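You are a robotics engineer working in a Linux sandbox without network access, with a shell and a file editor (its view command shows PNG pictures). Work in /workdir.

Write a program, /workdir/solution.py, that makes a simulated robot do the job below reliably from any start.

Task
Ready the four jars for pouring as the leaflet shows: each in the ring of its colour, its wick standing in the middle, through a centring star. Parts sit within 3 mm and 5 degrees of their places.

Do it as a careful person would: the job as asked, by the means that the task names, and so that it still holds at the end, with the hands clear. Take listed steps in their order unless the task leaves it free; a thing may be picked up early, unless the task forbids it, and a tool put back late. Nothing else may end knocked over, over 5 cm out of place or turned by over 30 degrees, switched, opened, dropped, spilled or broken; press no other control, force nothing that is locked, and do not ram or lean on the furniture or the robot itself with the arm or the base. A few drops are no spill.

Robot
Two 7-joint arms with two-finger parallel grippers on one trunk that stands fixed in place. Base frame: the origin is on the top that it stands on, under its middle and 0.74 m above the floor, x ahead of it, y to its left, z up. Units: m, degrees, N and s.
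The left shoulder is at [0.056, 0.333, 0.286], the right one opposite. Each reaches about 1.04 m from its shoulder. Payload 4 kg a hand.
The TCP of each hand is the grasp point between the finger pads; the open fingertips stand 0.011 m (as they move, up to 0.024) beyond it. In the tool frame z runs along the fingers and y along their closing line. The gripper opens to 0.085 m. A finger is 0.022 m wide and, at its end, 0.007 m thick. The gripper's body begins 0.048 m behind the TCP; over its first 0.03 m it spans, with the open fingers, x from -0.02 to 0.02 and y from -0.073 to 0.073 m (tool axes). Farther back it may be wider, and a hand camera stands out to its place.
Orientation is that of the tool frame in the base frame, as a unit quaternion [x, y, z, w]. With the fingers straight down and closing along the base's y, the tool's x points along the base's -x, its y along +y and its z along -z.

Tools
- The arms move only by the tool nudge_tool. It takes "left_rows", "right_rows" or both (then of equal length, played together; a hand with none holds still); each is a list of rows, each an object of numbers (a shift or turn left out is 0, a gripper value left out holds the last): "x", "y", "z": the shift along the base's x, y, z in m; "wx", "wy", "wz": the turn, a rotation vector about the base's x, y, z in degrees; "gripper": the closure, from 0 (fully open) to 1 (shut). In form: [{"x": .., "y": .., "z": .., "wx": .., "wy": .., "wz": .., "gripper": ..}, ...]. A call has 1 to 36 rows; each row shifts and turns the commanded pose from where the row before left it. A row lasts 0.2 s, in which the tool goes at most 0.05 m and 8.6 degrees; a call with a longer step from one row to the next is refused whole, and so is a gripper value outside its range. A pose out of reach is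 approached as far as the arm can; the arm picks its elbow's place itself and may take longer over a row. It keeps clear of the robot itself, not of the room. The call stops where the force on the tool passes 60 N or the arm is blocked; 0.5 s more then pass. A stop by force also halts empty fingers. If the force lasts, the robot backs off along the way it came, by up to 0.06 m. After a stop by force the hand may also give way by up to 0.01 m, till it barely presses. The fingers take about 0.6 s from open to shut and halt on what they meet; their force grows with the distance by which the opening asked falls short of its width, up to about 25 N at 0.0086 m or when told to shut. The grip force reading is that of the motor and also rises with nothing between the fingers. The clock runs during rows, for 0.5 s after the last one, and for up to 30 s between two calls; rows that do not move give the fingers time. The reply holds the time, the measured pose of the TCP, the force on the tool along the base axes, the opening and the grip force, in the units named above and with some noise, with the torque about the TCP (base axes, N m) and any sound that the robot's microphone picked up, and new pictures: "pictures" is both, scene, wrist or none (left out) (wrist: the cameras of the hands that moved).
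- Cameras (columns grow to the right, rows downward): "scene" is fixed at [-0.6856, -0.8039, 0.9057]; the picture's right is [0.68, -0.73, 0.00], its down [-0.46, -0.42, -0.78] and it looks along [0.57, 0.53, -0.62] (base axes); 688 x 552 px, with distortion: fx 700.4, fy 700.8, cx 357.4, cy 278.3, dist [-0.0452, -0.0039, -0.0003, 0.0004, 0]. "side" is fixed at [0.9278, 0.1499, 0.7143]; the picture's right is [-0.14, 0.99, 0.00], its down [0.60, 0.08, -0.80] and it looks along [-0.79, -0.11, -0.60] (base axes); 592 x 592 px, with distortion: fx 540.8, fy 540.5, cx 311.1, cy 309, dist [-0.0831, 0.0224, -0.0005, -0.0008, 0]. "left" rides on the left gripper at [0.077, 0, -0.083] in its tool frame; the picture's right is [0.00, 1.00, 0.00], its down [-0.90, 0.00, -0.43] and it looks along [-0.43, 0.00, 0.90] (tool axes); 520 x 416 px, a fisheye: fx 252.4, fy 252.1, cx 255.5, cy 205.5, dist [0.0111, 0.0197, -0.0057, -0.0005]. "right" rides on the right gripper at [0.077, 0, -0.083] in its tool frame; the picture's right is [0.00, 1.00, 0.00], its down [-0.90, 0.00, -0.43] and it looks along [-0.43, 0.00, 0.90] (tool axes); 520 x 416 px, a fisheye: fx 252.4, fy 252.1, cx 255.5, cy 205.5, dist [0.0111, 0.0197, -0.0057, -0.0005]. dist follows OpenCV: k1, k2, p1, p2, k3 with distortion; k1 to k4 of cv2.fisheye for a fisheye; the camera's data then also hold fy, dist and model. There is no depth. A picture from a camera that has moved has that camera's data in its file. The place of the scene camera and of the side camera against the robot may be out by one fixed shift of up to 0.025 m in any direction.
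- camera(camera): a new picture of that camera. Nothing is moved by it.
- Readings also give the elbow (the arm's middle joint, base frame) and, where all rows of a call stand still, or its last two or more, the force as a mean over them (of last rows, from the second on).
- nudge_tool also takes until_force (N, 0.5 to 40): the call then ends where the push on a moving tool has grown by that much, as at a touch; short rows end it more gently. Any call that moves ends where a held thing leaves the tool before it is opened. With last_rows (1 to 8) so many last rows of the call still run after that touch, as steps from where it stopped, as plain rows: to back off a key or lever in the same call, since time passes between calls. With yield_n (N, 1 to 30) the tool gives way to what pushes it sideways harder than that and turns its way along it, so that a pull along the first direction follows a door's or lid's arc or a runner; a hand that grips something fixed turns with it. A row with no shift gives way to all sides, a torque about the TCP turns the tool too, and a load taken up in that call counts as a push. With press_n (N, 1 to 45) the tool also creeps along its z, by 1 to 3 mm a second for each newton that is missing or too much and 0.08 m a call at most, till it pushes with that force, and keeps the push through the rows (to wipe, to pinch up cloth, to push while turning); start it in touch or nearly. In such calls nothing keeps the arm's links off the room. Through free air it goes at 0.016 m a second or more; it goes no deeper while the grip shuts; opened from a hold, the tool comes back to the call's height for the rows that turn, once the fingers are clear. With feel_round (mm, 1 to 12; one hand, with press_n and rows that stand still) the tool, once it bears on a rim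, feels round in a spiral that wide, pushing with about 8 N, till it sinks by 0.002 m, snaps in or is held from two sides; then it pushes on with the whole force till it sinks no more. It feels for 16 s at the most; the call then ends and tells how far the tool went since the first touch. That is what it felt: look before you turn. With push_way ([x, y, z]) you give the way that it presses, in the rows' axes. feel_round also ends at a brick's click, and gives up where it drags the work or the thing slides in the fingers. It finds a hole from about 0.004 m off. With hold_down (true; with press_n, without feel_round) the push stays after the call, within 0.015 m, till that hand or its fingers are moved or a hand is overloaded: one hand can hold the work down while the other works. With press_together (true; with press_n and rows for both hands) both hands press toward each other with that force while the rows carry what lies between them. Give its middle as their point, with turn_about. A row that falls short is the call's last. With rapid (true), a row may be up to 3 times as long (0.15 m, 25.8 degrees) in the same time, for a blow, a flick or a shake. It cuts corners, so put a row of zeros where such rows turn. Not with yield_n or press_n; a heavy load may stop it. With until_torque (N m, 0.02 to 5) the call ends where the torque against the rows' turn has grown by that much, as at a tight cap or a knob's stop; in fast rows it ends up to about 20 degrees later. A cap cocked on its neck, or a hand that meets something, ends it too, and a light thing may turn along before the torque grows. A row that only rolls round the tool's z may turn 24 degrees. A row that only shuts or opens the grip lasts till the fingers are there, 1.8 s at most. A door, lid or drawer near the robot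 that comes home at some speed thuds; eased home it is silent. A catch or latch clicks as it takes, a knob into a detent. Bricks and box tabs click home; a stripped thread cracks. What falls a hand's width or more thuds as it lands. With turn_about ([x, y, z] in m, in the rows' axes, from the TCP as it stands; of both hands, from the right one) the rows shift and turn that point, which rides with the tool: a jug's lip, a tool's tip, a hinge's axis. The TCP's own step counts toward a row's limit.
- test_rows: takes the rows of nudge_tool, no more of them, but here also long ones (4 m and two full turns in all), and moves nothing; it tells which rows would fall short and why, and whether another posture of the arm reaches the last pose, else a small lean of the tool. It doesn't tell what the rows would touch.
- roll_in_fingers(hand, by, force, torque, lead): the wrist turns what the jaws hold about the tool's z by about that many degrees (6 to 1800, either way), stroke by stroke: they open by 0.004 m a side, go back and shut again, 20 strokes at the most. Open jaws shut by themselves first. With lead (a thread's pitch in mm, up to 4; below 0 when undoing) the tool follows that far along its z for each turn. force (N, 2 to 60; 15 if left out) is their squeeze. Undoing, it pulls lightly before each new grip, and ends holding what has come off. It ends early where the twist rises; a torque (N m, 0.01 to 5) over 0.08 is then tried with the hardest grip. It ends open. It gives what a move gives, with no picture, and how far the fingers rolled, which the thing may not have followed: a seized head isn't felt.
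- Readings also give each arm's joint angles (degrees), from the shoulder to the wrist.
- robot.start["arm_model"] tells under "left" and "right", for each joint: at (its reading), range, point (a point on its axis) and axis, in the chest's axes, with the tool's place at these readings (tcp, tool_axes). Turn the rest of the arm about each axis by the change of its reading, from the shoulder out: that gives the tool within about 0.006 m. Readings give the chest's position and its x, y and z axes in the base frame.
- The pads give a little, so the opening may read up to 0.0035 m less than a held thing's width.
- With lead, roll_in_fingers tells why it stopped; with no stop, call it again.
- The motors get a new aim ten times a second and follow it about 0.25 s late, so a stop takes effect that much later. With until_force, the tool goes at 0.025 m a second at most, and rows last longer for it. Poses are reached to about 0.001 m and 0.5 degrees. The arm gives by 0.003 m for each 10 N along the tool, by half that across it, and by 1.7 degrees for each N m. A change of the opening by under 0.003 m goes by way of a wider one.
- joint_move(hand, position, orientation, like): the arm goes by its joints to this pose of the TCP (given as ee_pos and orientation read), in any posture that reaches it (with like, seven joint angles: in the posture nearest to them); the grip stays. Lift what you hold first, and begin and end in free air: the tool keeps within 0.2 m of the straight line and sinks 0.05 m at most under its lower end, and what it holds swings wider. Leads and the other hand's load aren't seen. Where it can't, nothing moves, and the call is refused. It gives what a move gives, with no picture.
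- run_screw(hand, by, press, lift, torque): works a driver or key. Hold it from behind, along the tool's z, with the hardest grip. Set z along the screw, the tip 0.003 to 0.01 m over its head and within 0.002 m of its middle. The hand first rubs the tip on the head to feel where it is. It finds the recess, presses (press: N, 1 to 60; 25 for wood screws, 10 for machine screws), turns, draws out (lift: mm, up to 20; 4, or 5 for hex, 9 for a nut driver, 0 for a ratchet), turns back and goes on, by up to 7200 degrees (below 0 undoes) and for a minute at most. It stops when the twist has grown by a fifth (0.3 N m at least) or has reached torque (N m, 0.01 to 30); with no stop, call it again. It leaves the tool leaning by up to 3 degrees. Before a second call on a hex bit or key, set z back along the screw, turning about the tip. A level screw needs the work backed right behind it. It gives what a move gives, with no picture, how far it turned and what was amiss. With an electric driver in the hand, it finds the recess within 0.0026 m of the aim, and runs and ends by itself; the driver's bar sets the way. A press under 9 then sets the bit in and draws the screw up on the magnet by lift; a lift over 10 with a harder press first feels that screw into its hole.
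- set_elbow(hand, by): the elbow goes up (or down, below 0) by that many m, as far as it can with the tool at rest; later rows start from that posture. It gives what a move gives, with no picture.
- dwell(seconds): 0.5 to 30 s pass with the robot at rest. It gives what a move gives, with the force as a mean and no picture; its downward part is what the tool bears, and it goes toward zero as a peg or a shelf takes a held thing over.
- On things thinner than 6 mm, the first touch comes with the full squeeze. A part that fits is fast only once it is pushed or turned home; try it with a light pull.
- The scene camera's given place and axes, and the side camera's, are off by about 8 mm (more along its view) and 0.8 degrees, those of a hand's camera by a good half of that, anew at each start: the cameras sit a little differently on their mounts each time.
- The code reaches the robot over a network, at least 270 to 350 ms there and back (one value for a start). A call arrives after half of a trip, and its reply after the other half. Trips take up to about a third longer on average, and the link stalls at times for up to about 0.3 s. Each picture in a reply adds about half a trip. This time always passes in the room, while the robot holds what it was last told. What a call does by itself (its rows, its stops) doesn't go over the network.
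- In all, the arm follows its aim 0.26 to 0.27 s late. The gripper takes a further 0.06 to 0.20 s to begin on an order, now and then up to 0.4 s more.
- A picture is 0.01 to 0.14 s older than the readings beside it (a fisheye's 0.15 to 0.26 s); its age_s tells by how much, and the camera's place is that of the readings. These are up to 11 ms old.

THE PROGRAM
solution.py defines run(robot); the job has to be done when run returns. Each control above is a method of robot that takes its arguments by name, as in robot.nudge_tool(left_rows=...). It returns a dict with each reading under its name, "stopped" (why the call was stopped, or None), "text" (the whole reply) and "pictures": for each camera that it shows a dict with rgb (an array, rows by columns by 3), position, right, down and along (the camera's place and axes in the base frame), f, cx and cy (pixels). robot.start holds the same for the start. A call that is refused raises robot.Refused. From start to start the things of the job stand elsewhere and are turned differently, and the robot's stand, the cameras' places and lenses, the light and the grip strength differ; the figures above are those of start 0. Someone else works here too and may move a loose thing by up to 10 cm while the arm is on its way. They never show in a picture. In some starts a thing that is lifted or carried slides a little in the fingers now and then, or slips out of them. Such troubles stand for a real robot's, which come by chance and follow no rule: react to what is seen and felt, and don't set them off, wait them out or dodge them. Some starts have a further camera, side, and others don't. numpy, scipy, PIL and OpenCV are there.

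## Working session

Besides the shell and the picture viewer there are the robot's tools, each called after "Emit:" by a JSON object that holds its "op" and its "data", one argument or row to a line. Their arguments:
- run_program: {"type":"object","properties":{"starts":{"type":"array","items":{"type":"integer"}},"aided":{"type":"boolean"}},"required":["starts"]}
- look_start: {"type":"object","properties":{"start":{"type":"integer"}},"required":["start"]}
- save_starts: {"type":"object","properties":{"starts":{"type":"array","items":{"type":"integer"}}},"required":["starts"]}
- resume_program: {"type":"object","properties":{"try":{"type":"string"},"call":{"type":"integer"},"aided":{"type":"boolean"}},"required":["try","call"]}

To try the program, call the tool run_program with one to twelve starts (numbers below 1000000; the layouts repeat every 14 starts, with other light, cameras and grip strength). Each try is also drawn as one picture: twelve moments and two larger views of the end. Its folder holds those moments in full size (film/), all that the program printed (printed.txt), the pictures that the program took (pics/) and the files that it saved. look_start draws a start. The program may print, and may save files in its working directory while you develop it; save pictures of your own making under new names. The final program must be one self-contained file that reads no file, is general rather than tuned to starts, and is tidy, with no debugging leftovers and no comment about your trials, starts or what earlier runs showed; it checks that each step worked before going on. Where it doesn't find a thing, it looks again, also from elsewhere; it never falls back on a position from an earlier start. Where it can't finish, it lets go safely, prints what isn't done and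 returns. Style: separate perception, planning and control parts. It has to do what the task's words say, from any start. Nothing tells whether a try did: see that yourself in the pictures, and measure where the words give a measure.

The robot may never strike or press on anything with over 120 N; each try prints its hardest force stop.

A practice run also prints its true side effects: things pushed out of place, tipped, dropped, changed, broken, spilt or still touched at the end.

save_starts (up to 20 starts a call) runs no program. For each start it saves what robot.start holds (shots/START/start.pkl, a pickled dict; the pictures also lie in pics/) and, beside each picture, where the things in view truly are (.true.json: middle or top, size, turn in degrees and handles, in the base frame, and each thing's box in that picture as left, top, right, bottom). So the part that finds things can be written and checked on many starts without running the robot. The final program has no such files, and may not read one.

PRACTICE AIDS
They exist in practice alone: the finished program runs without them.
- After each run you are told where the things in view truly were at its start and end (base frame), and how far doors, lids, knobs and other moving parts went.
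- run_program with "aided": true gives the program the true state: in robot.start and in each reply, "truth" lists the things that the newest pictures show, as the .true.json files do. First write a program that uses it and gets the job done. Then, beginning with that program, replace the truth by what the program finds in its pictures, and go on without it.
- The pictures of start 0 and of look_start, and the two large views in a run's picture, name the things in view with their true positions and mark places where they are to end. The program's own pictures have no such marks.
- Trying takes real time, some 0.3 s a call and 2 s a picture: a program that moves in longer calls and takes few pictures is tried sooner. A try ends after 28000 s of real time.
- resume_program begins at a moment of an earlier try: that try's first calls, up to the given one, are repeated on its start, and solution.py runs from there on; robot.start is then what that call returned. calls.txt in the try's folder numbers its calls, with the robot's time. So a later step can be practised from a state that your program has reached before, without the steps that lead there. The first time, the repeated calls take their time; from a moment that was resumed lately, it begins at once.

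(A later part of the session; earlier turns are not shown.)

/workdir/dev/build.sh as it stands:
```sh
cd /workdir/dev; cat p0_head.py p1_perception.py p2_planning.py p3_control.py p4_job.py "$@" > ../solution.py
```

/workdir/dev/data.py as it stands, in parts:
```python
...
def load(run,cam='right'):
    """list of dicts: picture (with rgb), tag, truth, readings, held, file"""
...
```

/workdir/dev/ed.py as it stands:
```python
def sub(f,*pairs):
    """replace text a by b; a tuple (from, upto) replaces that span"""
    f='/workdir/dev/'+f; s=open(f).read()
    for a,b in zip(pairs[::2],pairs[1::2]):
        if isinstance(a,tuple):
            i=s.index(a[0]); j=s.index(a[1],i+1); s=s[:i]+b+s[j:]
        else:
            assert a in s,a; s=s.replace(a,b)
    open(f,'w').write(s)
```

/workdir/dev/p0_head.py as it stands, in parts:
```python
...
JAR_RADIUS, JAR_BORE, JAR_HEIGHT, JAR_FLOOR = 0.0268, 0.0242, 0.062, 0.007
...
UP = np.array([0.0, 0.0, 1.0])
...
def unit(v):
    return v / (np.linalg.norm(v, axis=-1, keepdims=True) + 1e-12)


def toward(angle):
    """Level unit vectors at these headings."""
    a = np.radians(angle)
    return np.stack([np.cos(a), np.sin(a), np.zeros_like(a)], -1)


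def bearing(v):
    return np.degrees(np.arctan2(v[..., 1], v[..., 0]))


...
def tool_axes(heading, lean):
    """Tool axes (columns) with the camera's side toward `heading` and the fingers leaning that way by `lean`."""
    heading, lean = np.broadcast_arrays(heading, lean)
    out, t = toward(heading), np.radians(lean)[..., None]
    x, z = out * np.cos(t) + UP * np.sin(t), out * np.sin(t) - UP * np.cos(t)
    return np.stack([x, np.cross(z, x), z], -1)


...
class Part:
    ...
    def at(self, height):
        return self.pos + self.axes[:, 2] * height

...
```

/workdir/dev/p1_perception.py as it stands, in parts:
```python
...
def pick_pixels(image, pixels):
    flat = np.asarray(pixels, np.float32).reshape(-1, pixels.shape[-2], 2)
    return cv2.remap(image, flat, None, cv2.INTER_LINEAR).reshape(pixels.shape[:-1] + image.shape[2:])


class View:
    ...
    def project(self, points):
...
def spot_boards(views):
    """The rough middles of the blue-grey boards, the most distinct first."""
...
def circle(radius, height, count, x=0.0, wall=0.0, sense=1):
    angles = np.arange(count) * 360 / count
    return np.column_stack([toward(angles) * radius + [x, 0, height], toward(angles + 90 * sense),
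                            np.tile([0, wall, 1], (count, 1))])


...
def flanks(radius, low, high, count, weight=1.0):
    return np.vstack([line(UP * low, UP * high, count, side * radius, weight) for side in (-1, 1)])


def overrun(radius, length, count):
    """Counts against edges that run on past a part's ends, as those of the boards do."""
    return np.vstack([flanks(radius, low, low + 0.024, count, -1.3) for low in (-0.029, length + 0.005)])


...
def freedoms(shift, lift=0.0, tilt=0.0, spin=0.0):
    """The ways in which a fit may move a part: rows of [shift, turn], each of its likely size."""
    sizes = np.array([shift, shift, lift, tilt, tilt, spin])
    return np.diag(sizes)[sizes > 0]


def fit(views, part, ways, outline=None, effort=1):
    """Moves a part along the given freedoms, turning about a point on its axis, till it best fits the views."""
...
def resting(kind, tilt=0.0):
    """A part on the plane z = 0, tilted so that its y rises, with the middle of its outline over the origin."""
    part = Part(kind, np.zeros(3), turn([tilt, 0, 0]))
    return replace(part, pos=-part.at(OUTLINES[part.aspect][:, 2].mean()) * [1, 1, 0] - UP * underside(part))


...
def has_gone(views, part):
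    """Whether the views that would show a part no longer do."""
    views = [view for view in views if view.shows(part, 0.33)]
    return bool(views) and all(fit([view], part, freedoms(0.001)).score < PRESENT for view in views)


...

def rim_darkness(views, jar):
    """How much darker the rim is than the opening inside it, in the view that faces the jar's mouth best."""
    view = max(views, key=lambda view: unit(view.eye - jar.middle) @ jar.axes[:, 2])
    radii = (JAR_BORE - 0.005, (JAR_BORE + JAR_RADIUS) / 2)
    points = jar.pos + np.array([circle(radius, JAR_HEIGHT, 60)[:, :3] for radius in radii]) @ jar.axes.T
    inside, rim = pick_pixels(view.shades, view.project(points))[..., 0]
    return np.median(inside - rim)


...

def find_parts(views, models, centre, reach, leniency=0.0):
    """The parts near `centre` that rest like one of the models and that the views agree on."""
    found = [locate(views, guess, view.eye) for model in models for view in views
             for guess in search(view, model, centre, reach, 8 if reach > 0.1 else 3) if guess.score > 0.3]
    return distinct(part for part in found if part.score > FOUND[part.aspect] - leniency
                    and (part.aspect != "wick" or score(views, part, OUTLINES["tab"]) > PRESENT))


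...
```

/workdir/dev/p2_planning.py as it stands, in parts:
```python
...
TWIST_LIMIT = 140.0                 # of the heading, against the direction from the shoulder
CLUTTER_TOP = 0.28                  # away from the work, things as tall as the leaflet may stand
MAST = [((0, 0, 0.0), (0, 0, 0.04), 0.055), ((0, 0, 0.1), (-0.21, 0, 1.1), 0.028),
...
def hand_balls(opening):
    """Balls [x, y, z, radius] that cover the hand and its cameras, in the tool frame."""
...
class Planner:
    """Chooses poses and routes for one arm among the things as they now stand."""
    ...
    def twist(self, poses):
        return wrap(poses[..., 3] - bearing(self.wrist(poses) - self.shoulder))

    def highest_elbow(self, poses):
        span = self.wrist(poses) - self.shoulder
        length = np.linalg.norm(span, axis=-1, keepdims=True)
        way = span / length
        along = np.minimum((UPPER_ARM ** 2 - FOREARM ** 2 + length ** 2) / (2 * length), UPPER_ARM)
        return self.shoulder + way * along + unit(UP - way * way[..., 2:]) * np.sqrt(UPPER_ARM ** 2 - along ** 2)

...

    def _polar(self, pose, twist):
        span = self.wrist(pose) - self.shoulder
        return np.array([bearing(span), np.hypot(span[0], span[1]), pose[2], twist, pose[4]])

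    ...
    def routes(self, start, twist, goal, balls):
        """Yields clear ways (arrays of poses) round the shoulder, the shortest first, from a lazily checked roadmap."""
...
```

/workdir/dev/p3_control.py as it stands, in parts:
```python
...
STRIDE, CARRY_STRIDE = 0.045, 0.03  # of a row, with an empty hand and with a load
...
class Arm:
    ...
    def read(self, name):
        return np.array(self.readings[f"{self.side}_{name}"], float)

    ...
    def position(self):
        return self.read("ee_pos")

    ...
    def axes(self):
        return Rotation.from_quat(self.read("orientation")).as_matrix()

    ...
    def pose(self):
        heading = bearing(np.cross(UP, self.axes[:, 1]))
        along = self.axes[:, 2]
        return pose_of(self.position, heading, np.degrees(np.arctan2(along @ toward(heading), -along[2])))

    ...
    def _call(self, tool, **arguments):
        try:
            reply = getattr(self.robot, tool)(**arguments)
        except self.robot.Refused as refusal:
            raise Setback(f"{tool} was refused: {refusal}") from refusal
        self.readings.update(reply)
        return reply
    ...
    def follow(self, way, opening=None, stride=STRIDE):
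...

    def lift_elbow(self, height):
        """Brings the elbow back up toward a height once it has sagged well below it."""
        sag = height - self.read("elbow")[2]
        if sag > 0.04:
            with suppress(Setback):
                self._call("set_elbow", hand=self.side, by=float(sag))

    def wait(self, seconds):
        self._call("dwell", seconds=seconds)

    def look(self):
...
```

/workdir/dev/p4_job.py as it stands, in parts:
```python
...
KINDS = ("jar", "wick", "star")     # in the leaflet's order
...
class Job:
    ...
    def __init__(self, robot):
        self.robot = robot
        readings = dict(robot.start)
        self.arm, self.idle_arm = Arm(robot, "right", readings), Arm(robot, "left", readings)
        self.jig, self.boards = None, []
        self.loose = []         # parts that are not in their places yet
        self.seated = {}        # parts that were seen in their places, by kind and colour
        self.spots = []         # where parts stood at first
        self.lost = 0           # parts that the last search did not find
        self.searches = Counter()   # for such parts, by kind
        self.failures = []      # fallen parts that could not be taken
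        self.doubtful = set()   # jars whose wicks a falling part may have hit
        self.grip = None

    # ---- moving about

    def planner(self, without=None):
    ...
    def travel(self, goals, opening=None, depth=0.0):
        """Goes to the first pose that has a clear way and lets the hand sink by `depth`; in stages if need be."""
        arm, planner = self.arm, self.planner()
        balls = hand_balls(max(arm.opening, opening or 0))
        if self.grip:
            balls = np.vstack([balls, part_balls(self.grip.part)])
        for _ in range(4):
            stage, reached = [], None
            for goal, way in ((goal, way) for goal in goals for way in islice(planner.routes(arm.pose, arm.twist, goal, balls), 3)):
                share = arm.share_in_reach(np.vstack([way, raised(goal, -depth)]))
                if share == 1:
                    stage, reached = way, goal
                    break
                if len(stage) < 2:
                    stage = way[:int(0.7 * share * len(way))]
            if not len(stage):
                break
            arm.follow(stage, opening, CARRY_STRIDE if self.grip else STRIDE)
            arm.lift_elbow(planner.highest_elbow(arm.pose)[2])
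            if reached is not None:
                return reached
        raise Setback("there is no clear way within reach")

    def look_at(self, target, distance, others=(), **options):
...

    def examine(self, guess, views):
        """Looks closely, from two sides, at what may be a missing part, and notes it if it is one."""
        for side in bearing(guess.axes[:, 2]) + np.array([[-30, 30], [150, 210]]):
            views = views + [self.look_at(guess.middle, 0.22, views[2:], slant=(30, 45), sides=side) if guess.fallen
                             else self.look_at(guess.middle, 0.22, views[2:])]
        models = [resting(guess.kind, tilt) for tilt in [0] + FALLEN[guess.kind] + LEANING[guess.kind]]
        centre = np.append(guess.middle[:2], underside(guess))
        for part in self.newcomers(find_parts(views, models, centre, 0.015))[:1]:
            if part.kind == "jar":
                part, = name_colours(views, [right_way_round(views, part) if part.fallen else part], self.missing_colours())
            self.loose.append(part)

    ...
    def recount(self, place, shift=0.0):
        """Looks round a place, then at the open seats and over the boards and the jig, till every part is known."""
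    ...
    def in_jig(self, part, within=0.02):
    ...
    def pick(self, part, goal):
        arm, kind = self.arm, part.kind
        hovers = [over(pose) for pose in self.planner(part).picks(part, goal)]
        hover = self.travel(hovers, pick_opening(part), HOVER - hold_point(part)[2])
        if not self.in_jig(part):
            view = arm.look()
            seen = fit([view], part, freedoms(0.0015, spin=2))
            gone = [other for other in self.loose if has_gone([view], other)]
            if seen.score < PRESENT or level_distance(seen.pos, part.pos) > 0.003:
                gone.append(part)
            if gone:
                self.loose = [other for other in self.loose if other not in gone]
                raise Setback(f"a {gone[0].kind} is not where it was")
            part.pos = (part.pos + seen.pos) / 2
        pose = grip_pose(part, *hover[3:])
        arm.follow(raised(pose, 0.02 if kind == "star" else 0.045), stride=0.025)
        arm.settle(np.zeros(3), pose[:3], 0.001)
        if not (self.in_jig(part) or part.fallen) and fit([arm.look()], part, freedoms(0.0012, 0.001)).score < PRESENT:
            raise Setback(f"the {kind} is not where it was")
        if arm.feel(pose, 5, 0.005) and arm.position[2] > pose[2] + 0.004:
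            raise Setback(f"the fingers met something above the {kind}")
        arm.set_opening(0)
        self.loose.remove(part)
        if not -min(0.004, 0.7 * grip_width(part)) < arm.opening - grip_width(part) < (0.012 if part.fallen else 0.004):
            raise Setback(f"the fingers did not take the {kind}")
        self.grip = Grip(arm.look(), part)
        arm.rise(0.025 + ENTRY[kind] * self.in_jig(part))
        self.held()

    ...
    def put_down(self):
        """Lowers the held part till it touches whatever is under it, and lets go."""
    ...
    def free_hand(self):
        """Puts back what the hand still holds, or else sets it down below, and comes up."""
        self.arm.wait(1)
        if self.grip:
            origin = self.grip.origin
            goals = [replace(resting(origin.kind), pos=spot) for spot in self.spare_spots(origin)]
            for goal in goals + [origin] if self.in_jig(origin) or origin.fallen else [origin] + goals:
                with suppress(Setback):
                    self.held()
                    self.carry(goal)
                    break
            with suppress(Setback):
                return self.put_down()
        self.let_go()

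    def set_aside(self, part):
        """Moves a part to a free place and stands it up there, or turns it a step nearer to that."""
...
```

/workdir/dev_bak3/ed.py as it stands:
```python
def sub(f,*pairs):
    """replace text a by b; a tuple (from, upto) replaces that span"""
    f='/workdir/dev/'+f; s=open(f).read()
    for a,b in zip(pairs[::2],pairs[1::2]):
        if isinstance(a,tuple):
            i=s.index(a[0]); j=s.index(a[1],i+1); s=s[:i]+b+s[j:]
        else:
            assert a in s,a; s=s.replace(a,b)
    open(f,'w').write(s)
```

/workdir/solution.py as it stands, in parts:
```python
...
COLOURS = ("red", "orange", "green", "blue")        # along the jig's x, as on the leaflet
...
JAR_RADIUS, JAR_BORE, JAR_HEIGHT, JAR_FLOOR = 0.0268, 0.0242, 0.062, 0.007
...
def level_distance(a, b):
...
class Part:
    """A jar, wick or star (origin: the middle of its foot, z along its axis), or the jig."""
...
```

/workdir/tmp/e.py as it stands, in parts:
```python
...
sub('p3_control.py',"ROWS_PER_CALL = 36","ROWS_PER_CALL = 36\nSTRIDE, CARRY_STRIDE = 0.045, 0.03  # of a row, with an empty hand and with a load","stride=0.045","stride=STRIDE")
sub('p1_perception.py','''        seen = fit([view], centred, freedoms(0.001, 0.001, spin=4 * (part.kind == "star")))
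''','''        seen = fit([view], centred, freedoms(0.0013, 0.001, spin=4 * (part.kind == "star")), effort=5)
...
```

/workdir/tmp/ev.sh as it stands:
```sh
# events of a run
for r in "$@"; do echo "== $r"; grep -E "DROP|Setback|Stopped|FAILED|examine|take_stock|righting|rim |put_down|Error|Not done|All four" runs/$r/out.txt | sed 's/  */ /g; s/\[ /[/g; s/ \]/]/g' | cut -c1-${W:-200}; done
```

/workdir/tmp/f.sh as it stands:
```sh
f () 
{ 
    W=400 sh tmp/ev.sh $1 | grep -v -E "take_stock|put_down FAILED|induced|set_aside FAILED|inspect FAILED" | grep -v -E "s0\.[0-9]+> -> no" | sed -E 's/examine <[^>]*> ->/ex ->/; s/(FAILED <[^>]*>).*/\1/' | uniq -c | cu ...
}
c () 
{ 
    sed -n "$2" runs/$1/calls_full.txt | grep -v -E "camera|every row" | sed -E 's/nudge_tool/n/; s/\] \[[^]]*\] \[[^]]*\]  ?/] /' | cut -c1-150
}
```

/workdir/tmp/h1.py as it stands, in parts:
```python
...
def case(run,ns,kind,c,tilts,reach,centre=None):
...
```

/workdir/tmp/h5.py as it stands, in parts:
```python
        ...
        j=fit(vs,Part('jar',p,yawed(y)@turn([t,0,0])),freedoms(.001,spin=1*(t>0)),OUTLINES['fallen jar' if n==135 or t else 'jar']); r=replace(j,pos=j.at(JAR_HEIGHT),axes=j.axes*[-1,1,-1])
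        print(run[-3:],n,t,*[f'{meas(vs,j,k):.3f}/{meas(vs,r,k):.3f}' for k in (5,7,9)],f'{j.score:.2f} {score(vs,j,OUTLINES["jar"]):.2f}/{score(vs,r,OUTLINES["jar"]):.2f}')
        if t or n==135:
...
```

View /workdir/tmp/c1.png

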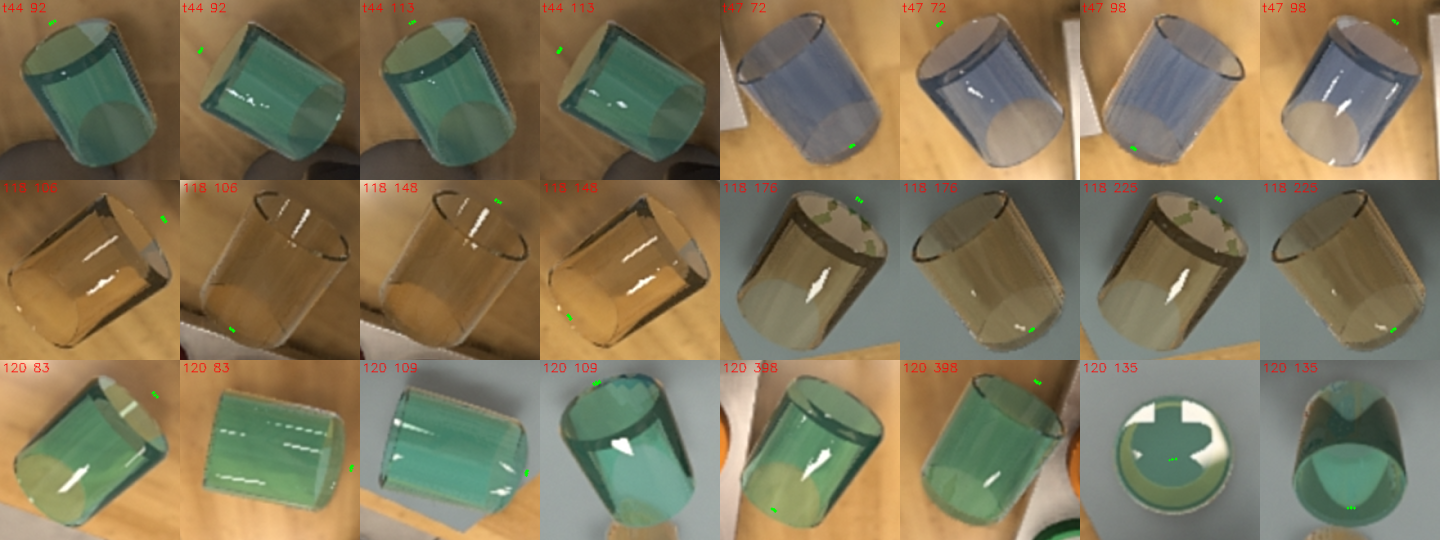

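```bash
cd /workdir/dev && python3 - <<'E'
from ed import sub
sub('p1_perception.py',('def rim_darkness','def find_parts'),
'''def foot_darkness(views, jar):
    """How much darker the wall is at the jar's thick foot than above it, in the view that faces the foot best."""
    view = min(views, key=lambda view: unit(view.eye - jar.middle) @ jar.axes[:, 2])
    arc = toward(bearing((view.eye - jar.pos) @ jar.axes) + np.linspace(-50, 50, 21)) * JAR_RADIUS
    points = jar.pos + np.array([arc + UP * JAR_FLOOR / 2, arc + UP * 2.5 * JAR_FLOOR]) @ jar.axes.T
    foot, wall = pick_pixels(view.shades, view.project(points))[..., 0]
    return np.median(wall - foot)


def right_way_round(views, jar):
    """A lying jar with its foot at the end that shows a dark band."""
    reverse = replace(jar, pos=jar.at(JAR_HEIGHT), axes=jar.axes * [-1, 1, -1])
    return max((jar, reverse), key=lambda option: foot_darkness(views, option))


''')
sub('log.py','rim_darkness','foot_darkness')
E
cd .. && sed -i "s/\*\[f'{meas(vs,j,k):.3f}\/{meas(vs,r,k):.3f}' for k in (5,7,9)\]/round(foot_darkness(vs,j),2),round(foot_darkness(vs,r),2)/" tmp/h5.py && python3 tmp/h5.py | grep " 90 " | cut -d' ' -f1,2,4,5 | tr '\n' ';'; echo; . tmp/f.sh; f 016_start114 1,60p | grep -A14 "DROP star" | cut -c1-140; f 016_start115 1,60p | grep -A8 "DROP wick" | cut -c1-140;  f 016_start112 1,60p | grep -A7 -E "DROP (wick|star)" | cut -c1-140
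```

```text
t44 92 0.05 0.33;t44 113 0.06 0.35;t47 72 -0.03 0.32;t47 98 -0.03 0.26;118 106 -0.01 0.21;118 148 0.21 -0.02;118 176 -0.01 0.5;118 225 0.0 0.48;120 83 -0.02 0.06;120 109 -0.01 0.4;120 398 0.26 -0.0;
 1 DROP star [0.179 0.056 0.153] [([0.166, 0.068, 0.013], 180)]
 1 497 868.6 ex -> <star [0.1609 0.0631 0.026] t180 s0.44 merr[-5.1 -4.9 -0.] tt180 y22> 
 1  righting <star [0.1609 0.0631 0.026] t180 s0.44 merr[-5.1 -4.9 -0.] tt180 y22> to [0.238 0.116 0.033] 130 60
 1 514 903.1 put_down 
 1 526 936.7 ex -> no 
 1 571 1052.4 examine FAILED <star [-0.2673 -0.0843 0.026] t180 s0.45>
 1 645 1276.2 examine FAILED <star [-0.157 0.111 0.0246] t131 s0.45>
 1 645 1276.2 examine FAILED <star [-0.2703 -0.0863 0.0259] t164 s0.44>
 1 669 1374.9 ex -> <star [0.238 0.1167 0.0331] t132 s0.44 merr[-1.5 -5.9 3.4] tt132 y61> 
 1  righting <star [0.238 0.1167 0.0331] t132 s0.44 merr[-1.5 -5.9 3.4] tt132 y61> to [0.234 0.119 0.022] 42 60
 1 673 1387.7 pick FAILED <star [0.238 0.1167 0.0331] t132 s0.44 merr[-1.5 -5.9 3.4] tt132 y61>
 1 Setback: a star is not where it was
 1 687 1423.4 ex -> no 
 1 720 1512.2 ex -> no 
 1 795 1798.7 ex -> <star [0.2378 0.1162 0.0331] t132 s0.43 merr[-1.6 -6.3 3.4] tt132 y62> 
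 1 DROP wick [0.075 -0.117 0.214] [([0.182, -0.051, 0.011], 89)]
 1 189 376.8 ex -> <wick [0.1424 -0.079 0.0091] t87 s0.95 merr[-1. -0.4 0.2] tt89 y126> 
 1  righting <wick [0.1424 -0.079 0.0091] t87 s0.95 merr[-1. -0.4 0.2] tt89 y126> to [-0.201 -0.351 0.009] 0 0
 1 266 545.6 pick FAILED <wick [0.1426 -0.0788 0.0091] t87 s0.95 merr[-0.7 -0.3 0.2] tt89 y126>
 1 Setback: the fingers met something above the wick
 1 281 593.2 ex -> <wick [0.1424 -0.0793 0.0088] t87 s0.91 merr[-1. -0.6 0.1] tt89 y125> 
 1  righting <wick [0.1424 -0.0793 0.0088] t87 s0.91 merr[-1. -0.6 0.1] tt89 y125> to [-0.201 -0.351 0.009] 0 0
 1 286 621.4 pick FAILED <wick [0.1423 -0.0787 0.0088] t87 s0.91 merr[-1.2 -0. 0.1] tt89 y125>
 1 Setback: the fingers met something above the wick
 1 DROP wick [0.074 -0.103 0.185] [([0.05, -0.042, 0.039], 70)]
 1 263 530.2 ex -> <wick [0.0897 -0.0397 0.0244] t104 s0.75 merr[0.4 -0.1 -0.2] tt104 y-79> 
 1 Setback: the wick cannot be gripped where it lies
 1 314 661.5 ex -> <wick [0.0895 -0.0398 0.0246] t104 s0.76 merr[0.2 -0.2 0.2] tt104 y-81> 
 1 Setback: the wick cannot be gripped where it lies
 1 322 700.7 examine FAILED <wick [-0.0391 0.0707 0.013] t75 s0.67>
 1 328 730.7 ex -> no 
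 1 604 1514.0 examine FAILED <wick [-0.2212 -0.5141 0.0097] t91 s0.52>
--
 1 DROP star [-0.042 -0.211 0.175] [([-0.044, -0.216, 0.06], 100)]
 1 735 1946.7 examine FAILED <star [-0.1155 0.0862 0.0291] t164 s0.39>
 1 737 1985.5 examine FAILED <wick [-0.102 -0.2998 0.0137] t92 s0.58>
 1 758 2042.1 ex -> no 
 1 Setback: the wick of the red ring does not sit right
 1 838 2359.5 ex -> no 
 1 881 2464.2 examine FAILED <star [-0.091 0.0997 0.027] t134 s0.40>
 1 899 2551.1 ex -> no 
```

```bash
cd /workdir && python3 - <<'E'
import pickle,glob
for r in sorted(glob.glob('runs/01[56]_*')):
    log=pickle.load(open(r+'/log.pkl','rb')); last={}
    for n,(name,kw,rep,tag) in enumerate(log):
        for t in rep.get('truth') or []:
            if t['name'] in('wicking leaflet','pouring jig','wick board','jar board'):
                c=t['centre']; o=last.get(t['name'])
                if o and max(abs(a-b) for a,b in zip(c,o[1]))>.0015: print(r[-8:],t['name'],o,n+1,c)
                last[t['name']]=(n+1,c)
E
. tmp/f.sh; f 016_start122 1,40p | grep -E "DROP|righting|Setback" | cut -c1-130
```

```text
start113 pouring jig (49, [0.059, -0.141, 0.014]) 50 [0.061, -0.141, 0.014]
start122 wicking leaflet (308, [0.273, -0.214, 0.133]) 334 [0.254, -0.193, 0.133]
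start122 wicking leaflet (335, [0.254, -0.193, 0.133]) 363 [0.282, -0.214, 0.133]
 1 DROP jar [0.652 -0.133 0.16] [([0.677, -0.193, 0.037], 18)]
 1  righting <jar blue [0.6839 -0.201 0.0068] t18 s0.83 err[6.9 -8. 7.8] tt18> to [0.728 -0.254 0.009] 0 0
 1 DROP wick [0.468 0.111 0.191] [([0.451, 0.211, 0.006], 95)]
 1  righting <wick [0.4411 0.1631 0.0095] t94 s0.71 merr[-0.6 -1.5 -0.1] tt95 y169> to [0.728 -0.215 0.019] 95 0
 1  righting <wick [0.7292 -0.2152 0.0153] t92 s0.77 merr[-0.1 0.3 -1.7] tt95 y-0> to [0.728 -0.254 0.009] 0 0
 1 Setback: stopped in row 25 (right hand): the arm was blocked (upper arm on something outside); the commanded pose is now the me
 1 Setback: the wick of the blue ring does not sit right
 1 DROP star [0.605 0.032 0.173] [([0.55, 0.066, 0.021], 15)]
 1  righting <star [0.5522 0.0682 0.0055] t15 s0.57 err[-1.8 -3. 5.5] tt15 y0.2> to [0.373 0.249 0.009] 0 0
 1 Setback: stopped in row 9 (right hand): the held thing left the tool; the commanded pose is now the measured one
 1 Setback: the star of the green ring does not sit right
 1  righting <star green [0.4906 0.0533 0.068] t0 s0.52 err[-0.1 0.3 0.] tt0 y-0.0> to [0.326 0.204 0.009] 0 0
```

```bash
cd /workdir && grep -n "blocked" runs/016_start122/calls_full.txt | cut -d: -f1 | while read n; do sed -n "$((n-3)),$((n+8))p" runs/016_start122/calls_full.txt | grep -v -E "camera|every row" | sed 's/nudge_tool/n/' | cut -c1-170; done; grep -E " pick wick" runs/016_start122/out.txt | tail -3 | cut -c1-120
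cat > tmp/h6.py <<'E'
# clearance of the real upper arm/forearm to the leaflet's top edge, and elbow sag, per run
import pickle,glob,sys,numpy as np
for r in sorted(sum([glob.glob(f'/workdir/runs/{a}_*') for a in sys.argv[1:]],[])):
    log=pickle.load(open(r+'/log.pkl','rb')); L=[t for l in log for t in l[2].get('truth') or [] if t['name']=='wicking leaflet']
    if not L: continue
    t=L[0]; a=np.radians(t['yaw']); w=max(t['size'][:2])/2
    top=np.array([*t['centre'][:2],t['foot_top_z'][1]])+np.outer(np.linspace(-w,w,15),[np.cos(a),np.sin(a),0])
    best=[]
    for n,l in enumerate(log):
        if 'right_elbow' in l[2]:
            P=np.linspace([.056,-.333,.286],l[2]['right_elbow'],15); best.append((np.linalg.norm(P[:,None]-top,axis=-1).min().round(3),n+1,l[2]['right_elbow'][2]))
    print(r[-3:],*min(best),end='; ')
print(t['size'])
E
python3 tmp/h6.py 015 016
```

```text
325 n 621.8 2 {} [0.7279, -0.2544, 0.0585] 0.0029 [0.5, 0.7, 1.5] [-6.0, 65.6, 0.7, 48.5, -30.5, 71.6, -72.8] [0.4438, -0.3762, 0.4628]   pick
327 n 629.2 25 {} [0.7423, -0.2687, 0.1306] 0.0029 [0.2, -0.1, 0.1] [-43.8, 80.9, -67.5, 67.3, 4.6, 46.1, 87.3] [0.3524, -0.6233, 0.3575] stopped in row 25 (right hand): 
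328 dwell 631.0 0 {'seconds': 1} [0.7422, -0.2686, 0.1305] 0.0029 [0.4, 0.1, 0.2] [-43.8, 80.9, -67.5, 67.4, 4.6, 45.9, 87.3] [0.3524, -0.6233, 0.3575]  {'hardest press o
330 n 633.4 1 {} [0.7375, -0.2679, 0.1288] 0.0029 [-0.1, 0.5, 0.1] [-43.9, 81.6, -67.9, 66.8, 4.7, 47.7, 88.6] [0.3512, -0.6259, 0.3522] stopped in row 1 (right hand): th
332 n 639.7 18 {} [0.7919, -0.3146, 0.1558] 0.0029 [-0.8, -0.4, -0.2] [53.6, 81.7, 80.2, 75.3, -28.6, 33.0, -61.4] [0.3125, -0.0008, 0.339] stopped in row 18 (right hand)
334 n 642.9 6 {} [0.6833, -0.3151, 0.1448] 0.0029 [-0.1, 0.0, -0.1] [62.0, 81.8, 80.2, 83.1, -20.8, 44.7, -76.5] [0.2693, 0.0334, 0.3373] stopped in row 6 (right hand): t
327 n 629.2 25 {} [0.7423, -0.2687, 0.1306] 0.0029 [0.2, -0.1, 0.1] [-43.8, 80.9, -67.5, 67.3, 4.6, 46.1, 87.3] [0.3524, -0.6233, 0.3575] stopped in row 25 (right hand): 
328 dwell 631.0 0 {'seconds': 1} [0.7422, -0.2686, 0.1305] 0.0029 [0.4, 0.1, 0.2] [-43.8, 80.9, -67.5, 67.4, 4.6, 45.9, 87.3] [0.3524, -0.6233, 0.3575]  {'hardest press o
330 n 633.4 1 {} [0.7375, -0.2679, 0.1288] 0.0029 [-0.1, 0.5, 0.1] [-43.9, 81.6, -67.9, 66.8, 4.7, 47.7, 88.6] [0.3512, -0.6259, 0.3522] stopped in row 1 (right hand): th
332 n 639.7 18 {} [0.7919, -0.3146, 0.1558] 0.0029 [-0.8, -0.4, -0.2] [53.6, 81.7, 80.2, 75.3, -28.6, 33.0, -61.4] [0.3125, -0.0008, 0.339] stopped in row 18 (right hand)
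334 n 642.9 6 {} [0.6833, -0.3151, 0.1448] 0.0029 [-0.1, 0.0, -0.1] [62.0, 81.8, 80.2, 83.1, -20.8, 44.7, -76.5] [0.2693, 0.0334, 0.3373] stopped in row 6 (right hand): t
336 n 644.8 3 {} [0.7097, -0.3914, 0.1317] 0.0029 [0.1, -0.6, 0.0] [51.5, 84.0, 79.5, 76.4, -20.2, 47.0, -77.1] [0.3301, -0.0066, 0.3231]  {'the right upper arm leant on 
337 set_elbow 648.7 0 {'hand': 'right', 'by': 0.16908335526506063} [0.7092, -0.3952, 0.1276] 0.0029 [0.1, 0.6, -0.4] [29.2, 62.0, 19.3, 75.0, 56.7, 60.7, -127.0] [0.3903,
338 n 654.1 24 {'until_force': 3} [0.7086, -0.395, 0.0484] 0.0029 [0.0, 0.8, 0.8] [29.1, 70.7, 19.1, 72.8, 57.6, 58.5, -133.4] [0.4106, -0.1417, 0.4219] stopped in row 23
330 n 633.4 1 {} [0.7375, -0.2679, 0.1288] 0.0029 [-0.1, 0.5, 0.1] [-43.9, 81.6, -67.9, 66.8, 4.7, 47.7, 88.6] [0.3512, -0.6259, 0.3522] stopped in row 1 (right hand): th
332 n 639.7 18 {} [0.7919, -0.3146, 0.1558] 0.0029 [-0.8, -0.4, -0.2] [53.6, 81.7, 80.2, 75.3, -28.6, 33.0, -61.4] [0.3125, -0.0008, 0.339] stopped in row 18 (right hand)
334 n 642.9 6 {} [0.6833, -0.3151, 0.1448] 0.0029 [-0.1, 0.0, -0.1] [62.0, 81.8, 80.2, 83.1, -20.8, 44.7, -76.5] [0.2693, 0.0334, 0.3373] stopped in row 6 (right hand): t
336 n 644.8 3 {} [0.7097, -0.3914, 0.1317] 0.0029 [0.1, -0.6, 0.0] [51.5, 84.0, 79.5, 76.4, -20.2, 47.0, -77.1] [0.3301, -0.0066, 0.3231]  {'the right upper arm leant on 
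337 set_elbow 648.7 0 {'hand': 'right', 'by': 0.16908335526506063} [0.7092, -0.3952, 0.1276] 0.0029 [0.1, 0.6, -0.4] [29.2, 62.0, 19.3, 75.0, 56.7, 60.7, -127.0] [0.3903,
338 n 654.1 24 {'until_force': 3} [0.7086, -0.395, 0.0484] 0.0029 [0.0, 0.8, 0.8] [29.1, 70.7, 19.1, 72.8, 57.6, 58.5, -133.4] [0.4106, -0.1417, 0.4219] stopped in row 23
339 n 655.5 2 {} [0.7086, -0.3959, 0.0487] 0.0158 [-0.3, 0.1, 0.4] [29.1, 70.7, 19.2, 72.9, 57.6, 58.4, -133.5] [0.4096, -0.1446, 0.4224]  {'hardest press of base, trunk 
340 n 657.4 5 {} [0.7085, -0.3946, 0.155] 0.0158 [-0.1, 0.4, -1.2] [29.5, 59.4, 19.6, 75.2, 56.3, 62.0, -124.5] [0.3778, -0.1557, 0.4991]  {'hardest press of base, trunk 
332 n 639.7 18 {} [0.7919, -0.3146, 0.1558] 0.0029 [-0.8, -0.4, -0.2] [53.6, 81.7, 80.2, 75.3, -28.6, 33.0, -61.4] [0.3125, -0.0008, 0.339] stopped in row 18 (right hand)
334 n 642.9 6 {} [0.6833, -0.3151, 0.1448] 0.0029 [-0.1, 0.0, -0.1] [62.0, 81.8, 80.2, 83.1, -20.8, 44.7, -76.5] [0.2693, 0.0334, 0.3373] stopped in row 6 (right hand): t
336 n 644.8 3 {} [0.7097, -0.3914, 0.1317] 0.0029 [0.1, -0.6, 0.0] [51.5, 84.0, 79.5, 76.4, -20.2, 47.0, -77.1] [0.3301, -0.0066, 0.3231]  {'the right upper arm leant on 
337 set_elbow 648.7 0 {'hand': 'right', 'by': 0.16908335526506063} [0.7092, -0.3952, 0.1276] 0.0029 [0.1, 0.6, -0.4] [29.2, 62.0, 19.3, 75.0, 56.7, 60.7, -127.0] [0.3903,
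338 n 654.1 24 {'until_force': 3} [0.7086, -0.395, 0.0484] 0.0029 [0.0, 0.8, 0.8] [29.1, 70.7, 19.1, 72.8, 57.6, 58.5, -133.4] [0.4106, -0.1417, 0.4219] stopped in row 23
339 n 655.5 2 {} [0.7086, -0.3959, 0.0487] 0.0158 [-0.3, 0.1, 0.4] [29.1, 70.7, 19.2, 72.9, 57.6, 58.4, -133.5] [0.4096, -0.1446, 0.4224]  {'hardest press of base, trunk 
340 n 657.4 5 {} [0.7085, -0.3946, 0.155] 0.0158 [-0.1, 0.4, -1.2] [29.5, 59.4, 19.6, 75.2, 56.3, 62.0, -124.5] [0.3778, -0.1557, 0.4991]  {'hardest press of base, trunk 
342 n 660.8 9 {} [0.6911, -0.3738, 0.2005] 0.0848 [0.8, -0.2, 0.7] [-11.3, 51.7, -20.7, 47.9, 16.5, 82.8, -53.8] [0.3797, -0.3994, 0.547]  {'hardest press of base, trunk 
325 621.8 pick wick [ 0.729 -0.215  0.015] [-0.657  0.559  3.188] [-90. -28.] 
361 694.7 pick wick [ 0.715 -0.412  0.009] [-1.229  0.299  2.749] [-11.   4.] 
391 753.1 pick wick [0.418 0.09  0.021] [-1.625  0.523  2.905] [59.  0.] 
100 0.372 138 0.5399; 101 0.406 190 0.5753; 102 0.333 322 0.5153; 103 0.123 281 0.4738; 104 0.355 389 0.5262; 105 0.124 320 0.4814; 106 0.14 313 0.4847; 107 0.127 302 0.4826; 108 0.131 268 0.4762; 109 0.341 335 0.4968; 110 0.138 318 0.4784; 111 0.364 114 0.5656; rt0 0.361 134 0.5715; 112 0.073 743 0.2985; 113 0.388 167 0.5733; 114 0.305 632 0.5294; 115 0.197 123 0.4186; 117 0.123 348 0.4756; 118 0.315 208 0.5113; 119 0.118 365 0.4749; 120 0.119 115 0.4601; 122 0.042 336 0.3231; 124 0.14 373 0.4858; t23 0.129 317 0.4875; [0.42, 0.193, 0.265]
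```

```bash
cd /workdir; for r in runs/015_*; do echo -n "${r: -3}: "; grep set_elbow $r/calls_full.txt | sed -E "s/.*'by': (0\.[0-9]{2}).*/\1/" | tr '\n' ' '; done; echo; grep -h -o "'hardest press[^}]*" runs/016_*/calls_full.txt runs/015_*/calls_full.txt | cut -c1-130 | sort | uniq -c | sort -rn | head -4
cd dev && python3 - <<'E'
from ed import sub
sub('p3_control.py',
('    def lift_elbow','    def wait'),
'''    def lift_elbow(self, height):
        """Brings the elbow back up toward a height once it has sagged well below it; tells whether it rose."""
        before = self.read("elbow")[2]
        if height - before > 0.04:
            with suppress(Setback):
                self._call("set_elbow", hand=self.side, by=float(height - before))
        return self.read("elbow")[2] > before + 0.02

''')
sub('p2_planning.py',
'''    def _polar(self, pose, twist):
''','''    def pieces(self, way):
        """A way cut up so that the hand sways only a little in each piece, since swaying swings the elbow round."""
        along = tool_axes(self.twist(way), way[:, 4])[..., 2]
        sway = np.degrees(np.linalg.norm(np.diff(along, axis=0, prepend=along[:1]), axis=1)).cumsum()
        return np.split(way, np.flatnonzero(np.diff(sway // SWAY_LIMIT)) + 1)

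    def _polar(self, pose, twist):
''',
'CLUTTER_TOP = 0.28 ','SWAY_LIMIT = 28.0                   # of the hand, between two looks at the elbow\nCLUTTER_TOP = 0.28 ')
sub('p4_job.py',
"        for _ in range(4):\n            stage, reached","        for _ in range(8):\n            stage, reached",
'''            arm.follow(stage, opening, CARRY_STRIDE if self.grip else STRIDE)
            arm.lift_elbow(planner.highest_elbow(arm.pose)[2])
            if reached is not None:
                return reached
''','''            pieces = planner.pieces(stage)
            while pieces:
                arm.follow(pieces.pop(0), opening, CARRY_STRIDE if self.grip else STRIDE)
                if arm.lift_elbow(planner.highest_elbow(arm.pose)[2]):
                    break
            if reached is not None and not pieces:
                return reached
''',
('    def examine(self, guess, views):','        models = [resting(guess.kind, tilt)'),
'''    def examine(self, guess, views=(), leniency=0.0):
        """Looks closely, from two sides, at what may be a missing part, and notes it if it is one."""
        close = []
        for sides in ([-30, 30], [150, 210]) if guess.kind == "jar" else ([130], [230]):
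            options = {"slant": (30, 45), "sides": bearing(guess.axes[:, 2]) + sides} if guess.fallen else {}
            close.append(self.look_at(guess.middle, 0.22, close, **options))
        views = [*views, *close]
''',
"find_parts(views, models, centre, 0.015))","find_parts(views, models, centre, 0.015, leniency))",
'''        self.put_down()
        self.recount(goal.pos)
''','''        self.put_down()
        self.examine(goal, leniency=0.06)
        self.recount(goal.pos)
''',
"        if not self.in_jig(part):\n            view = arm.look()","        if not (self.in_jig(part) or part.fallen):\n            view = arm.look()",
"[other for other in self.loose if has_gone([view], other)]","[other for other in self.loose if not other.fallen and has_gone([view], other)]",
"arm.position[2] > pose[2] + 0.004:","arm.position[2] > pose[2] + (0.009 if part.fallen else 0.004):")
E
cd .. && sh dev/build.sh && python3 -c "import solution" && grep -n "^28[3-6] \|^26[3-6] " runs/016_start115/calls_full.txt | grep -v -E "camera|every" | cut -c1-110 | tail -3; cat > tmp/h7.py <<'E'
exec(open('/workdir/tmp/h1.py').read().split("if __name__")[0])
for ns in ((520,526),(663,669),(681,687),(491,497)):
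    for lo,hi in ((ns[0]+1,ns[1]),(ns[1],ns[1])):
        case('016_start114',(lo,hi),'star',[.238,.118,.026] if lo>500 else [.161,.063,.013],[0,132,180,-25,25],.015)
E
python3 tmp/h7.py | sed 's/np.float64//g' | cut -c1-120
```

```text
100: 0.06 0.04 0.06 0.06 0.07 101: 0.09 0.04 0.05 0.04 0.05 0.05 102: 0.05 0.07 0.08 0.04 0.04 0.04 0.05 0.07 0.09 103: 0.04 104: 0.04 0.04 105: 0.05 106: 0.04 107: 0.05 108: 0.04 109: 0.04 0.09 0.08 0.04 0.05 110: 0.05 111: 0.08 0.04 
    228 'hardest press of base, trunk or arm so far': '71 N', 'stops so far': 4
      2 'hardest press of base, trunk or arm so far': '60 N', 'stops so far': 1
      1 'hardest press of base, trunk or arm so far': '64 N', 'stops so far': 3
      1 'hardest press of base, trunk or arm so far': '60 N', 'stops so far': 2
283:283 nudge_tool 615.8 19 {} [0.1718, -0.0577, 0.1558] 0.0139 [0.3, 0.3, 0.1] [94.3, 29.5, 49.1, 113.2, -26.
285:285 nudge_tool 618.5 4 {} [0.1717, -0.0582, 0.0719] 0.0139 [0.0, -0.5, 0.5] [88.9, 39.3, 43.2, 118.3, -36.
286:286 nudge_tool 621.4 9 {'until_force': 5} [0.1723, -0.0574, 0.0355] 0.0139 [0.9, -0.5, 0.5] [86.1, 43.8, 3
14 [523, 526] 2s [([4.8, -7.2, 3.0], 127, 0.54, (10.5))]
14 [526] 1s [([10.2, -2.5, -13.0], 165, 0.58, (-1.9))]
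14 [666, 669] 2s [([5.5, -7.8, 2.7], 128, 0.55, (10.3))]
14 [669] 1s [([11.8, -7.1, -8.4], 127, 0.64, (1.0))]
14 [684, 687] 2s [([5.0, -7.8, 3.9], 126, 0.49, (10.4))]
14 [687] 1s [([8.1, -2.8, -10.5], 163, 0.53, (0.4))]
14 [494, 497] 2s [([1.1, 0.5, 0.1], 167, 0.52, (-1.7))]
14 [497] 1s [([3.9, -1.7, -6.4], 166, 0.6, (-8.2))]
```

```bash
cd /workdir; awk 'length>124{print FILENAME":"FNR": "$0}' dev/p*.py | sed 's/dev\///; s/  */ /g'; python3 - <<'E'
import re,ast
s=open('/workdir/solution.py').read(); t=ast.parse(s); names=set()
for n in ast.walk(t):
    if isinstance(n,(ast.FunctionDef,ast.ClassDef)): names.add(n.name)
    if isinstance(n,ast.Name) and isinstance(n.ctx,ast.Store): names.add(n.id)
    if isinstance(n,ast.alias): names.add(n.asname or n.name)
print('unused',[n for n in names if len(re.findall(r'\b'+n+r'\b',s))<2])
E
```

```text
p1_perception.py:219: "fallen jar": np.vstack([circle(JAR_RADIUS, JAR_HEIGHT, 30), circle(JAR_BORE, JAR_HEIGHT, 30), circle(JAR_RADIUS, 0, 30),
p2_planning.py:139: """Poses that show the target to the hand camera, best first: near `start`, unlike the other views, from one of the sides."""
p4_job.py:52: for goal, way in ((goal, way) for goal in goals for way in islice(planner.routes(arm.pose, arm.twist, goal, balls), 3)):
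p4_job.py:115: board.pos = next((seen.pos for seen in spot_boards([view]) if level_distance(seen.pos, board.pos) < 0.12), board.pos)
p4_job.py:217: jig = max((fit(views, guess, freedoms(0.002, spin=1), outline) for guess in [self.jig, *guesses]), key=lambda jig: jig.score)
p4_job.py:380: return min(suitable, key=lambda part: (not self.in_jig(part, 0.06), part.fallen, level_distance(part.pos, goal.pos)))
p4_job.py:460: missing = [f"the {kind} of the {colour} ring" for kind in KINDS for colour in COLOURS if (kind, colour) not in job.seated]
unused []
```

```bash
cd /workdir/dev && python3 - <<'E'
from ed import sub
sub('p1_perception.py',
'''circle(JAR_BORE, JAR_HEIGHT, 30), circle(JAR_RADIUS, 0, 30),
                             flanks(JAR_RADIUS, 0.003, JAR_HEIGHT - 0.003, 21), overrun(JAR_RADIUS, JAR_HEIGHT, 6)]),''',
'''circle(JAR_BORE, JAR_HEIGHT, 30),
                             circle(JAR_RADIUS, 0, 30), flanks(JAR_RADIUS, 0.003, JAR_HEIGHT - 0.003, 21),
                             overrun(JAR_RADIUS, JAR_HEIGHT, 6)]),''')
sub('p2_planning.py',
'"""Poses that show the target to the hand camera, best first: near `start`, unlike the other views, from one of the sides."""',
'"""Poses that show the target, best first: near `start`, unlike the other views, from one of the sides."""')
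sub('p4_job.py',
'''            for goal, way in ((goal, way) for goal in goals for way in islice(planner.routes(arm.pose, arm.twist, goal, balls), 3)):
''','''            options = ((goal, way) for goal in goals for way in islice(planner.routes(arm.pose, arm.twist, goal, balls), 3))
            for goal, way in options:
''',
'''            board.pos = next((seen.pos for seen in spot_boards([view]) if level_distance(seen.pos, board.pos) < 0.12), board.pos)
''','''            board.pos = next(seen.pos for seen in [*spot_boards([view]), board] if level_distance(seen.pos, board.pos) < 0.12)
''',
'''        jig = max((fit(views, guess, freedoms(0.002, spin=1), outline) for guess in [self.jig, *guesses]), key=lambda jig: jig.score)
''','''        jig = max((fit(views, guess, freedoms(0.002, spin=1), outline) for guess in [self.jig, *guesses]),
                  key=lambda jig: jig.score)
''',
'''                return min(suitable, key=lambda part: (not self.in_jig(part, 0.06), part.fallen, level_distance(part.pos, goal.pos)))
''','''                return min(suitable, key=lambda part: (not self.in_jig(part, 0.06), part.fallen,
                                                       level_distance(part.pos, goal.pos)))
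''',
'''    missing = [f"the {kind} of the {colour} ring" for kind in KINDS for colour in COLOURS if (kind, colour) not in job.seated]
''','''    missing = ["the {} of the {} ring".format(*step) for step in product(KINDS, COLOURS) if step not in job.seated]
''',
'''        self.searches = Counter()   # for such parts, by kind
''','',
'''        self.grip = None

    # ---- moving about''','''        self.searches = Counter()
        self.grip = None

    # ---- moving about''')
E
cd .. && sh dev/build.sh log.py && timeout 500 python3 tmp/replay.py 010 2>&1 | tail -3 | cut -c1-150; sh dev/build.sh && python3 - <<'E'
import solution as s, numpy as np
p=s.Planner(np.array([.056,-.333,.286]),[np.array([0,1,0.]),np.array([0,1,1.])],[(np.zeros(3),np.array([.7,0,0]),.4)],s.Part('jig',np.array([.5,0,0.])),[])
a=np.array([.4,0,.2,40,0.]); 
for b in (np.array([.6,-.1,.16,100,30.]),a):
    w=next(p.routes(a,p.twist(a),b,s.hand_balls(.08))); print([len(x) for x in p.pieces(w)], s.bearing(np.array([1.,1,0]))+[130])
E
tail -20 solution.py; rm -rf dev_bak3; cp -r dev dev_bak3
```

```text
_start27 n12 87 err[-0.3 -0.   0. ] tt0 y0.2> jar err1.1 s0.75 wick err1.0 s0.61 star err1.4 s0.60
0_start6 n12 0.81 err[0.1 0.4 0. ] tt0 y-0.4> jar err0.7 s0.84 wick err0.8 s0.68 star err0.3 s0.67
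0_start7 n12 s0.90 err[0.2 0.4 0. ] tt0 y0.1> jar err0.6 s0.81 wick err1.3 s0.61 star err1.5 s0.59
[24, 7] [175.]
[1] [175.]
                    self.free_hand()
                self.recount(self.arm.position)

    def withdraw(self):
        if self.grip:
            self.free_hand()
        if self.jig:
            self.look_at(self.jig.pos, 0.4)


def run(robot):
    job = Job(robot)
    try:
        job.work()
    except (Setback, ArithmeticError, LookupError, ValueError) as error:
        print(f"Stopped: {error!r}")
    with suppress(Setback):
        job.withdraw()
    missing = ["the {} of the {} ring".format(*step) for step in product(KINDS, COLOURS) if step not in job.seated]
    print("Not done: " + ", ".join(missing) if missing else "All four jars are ready for pouring.")
```

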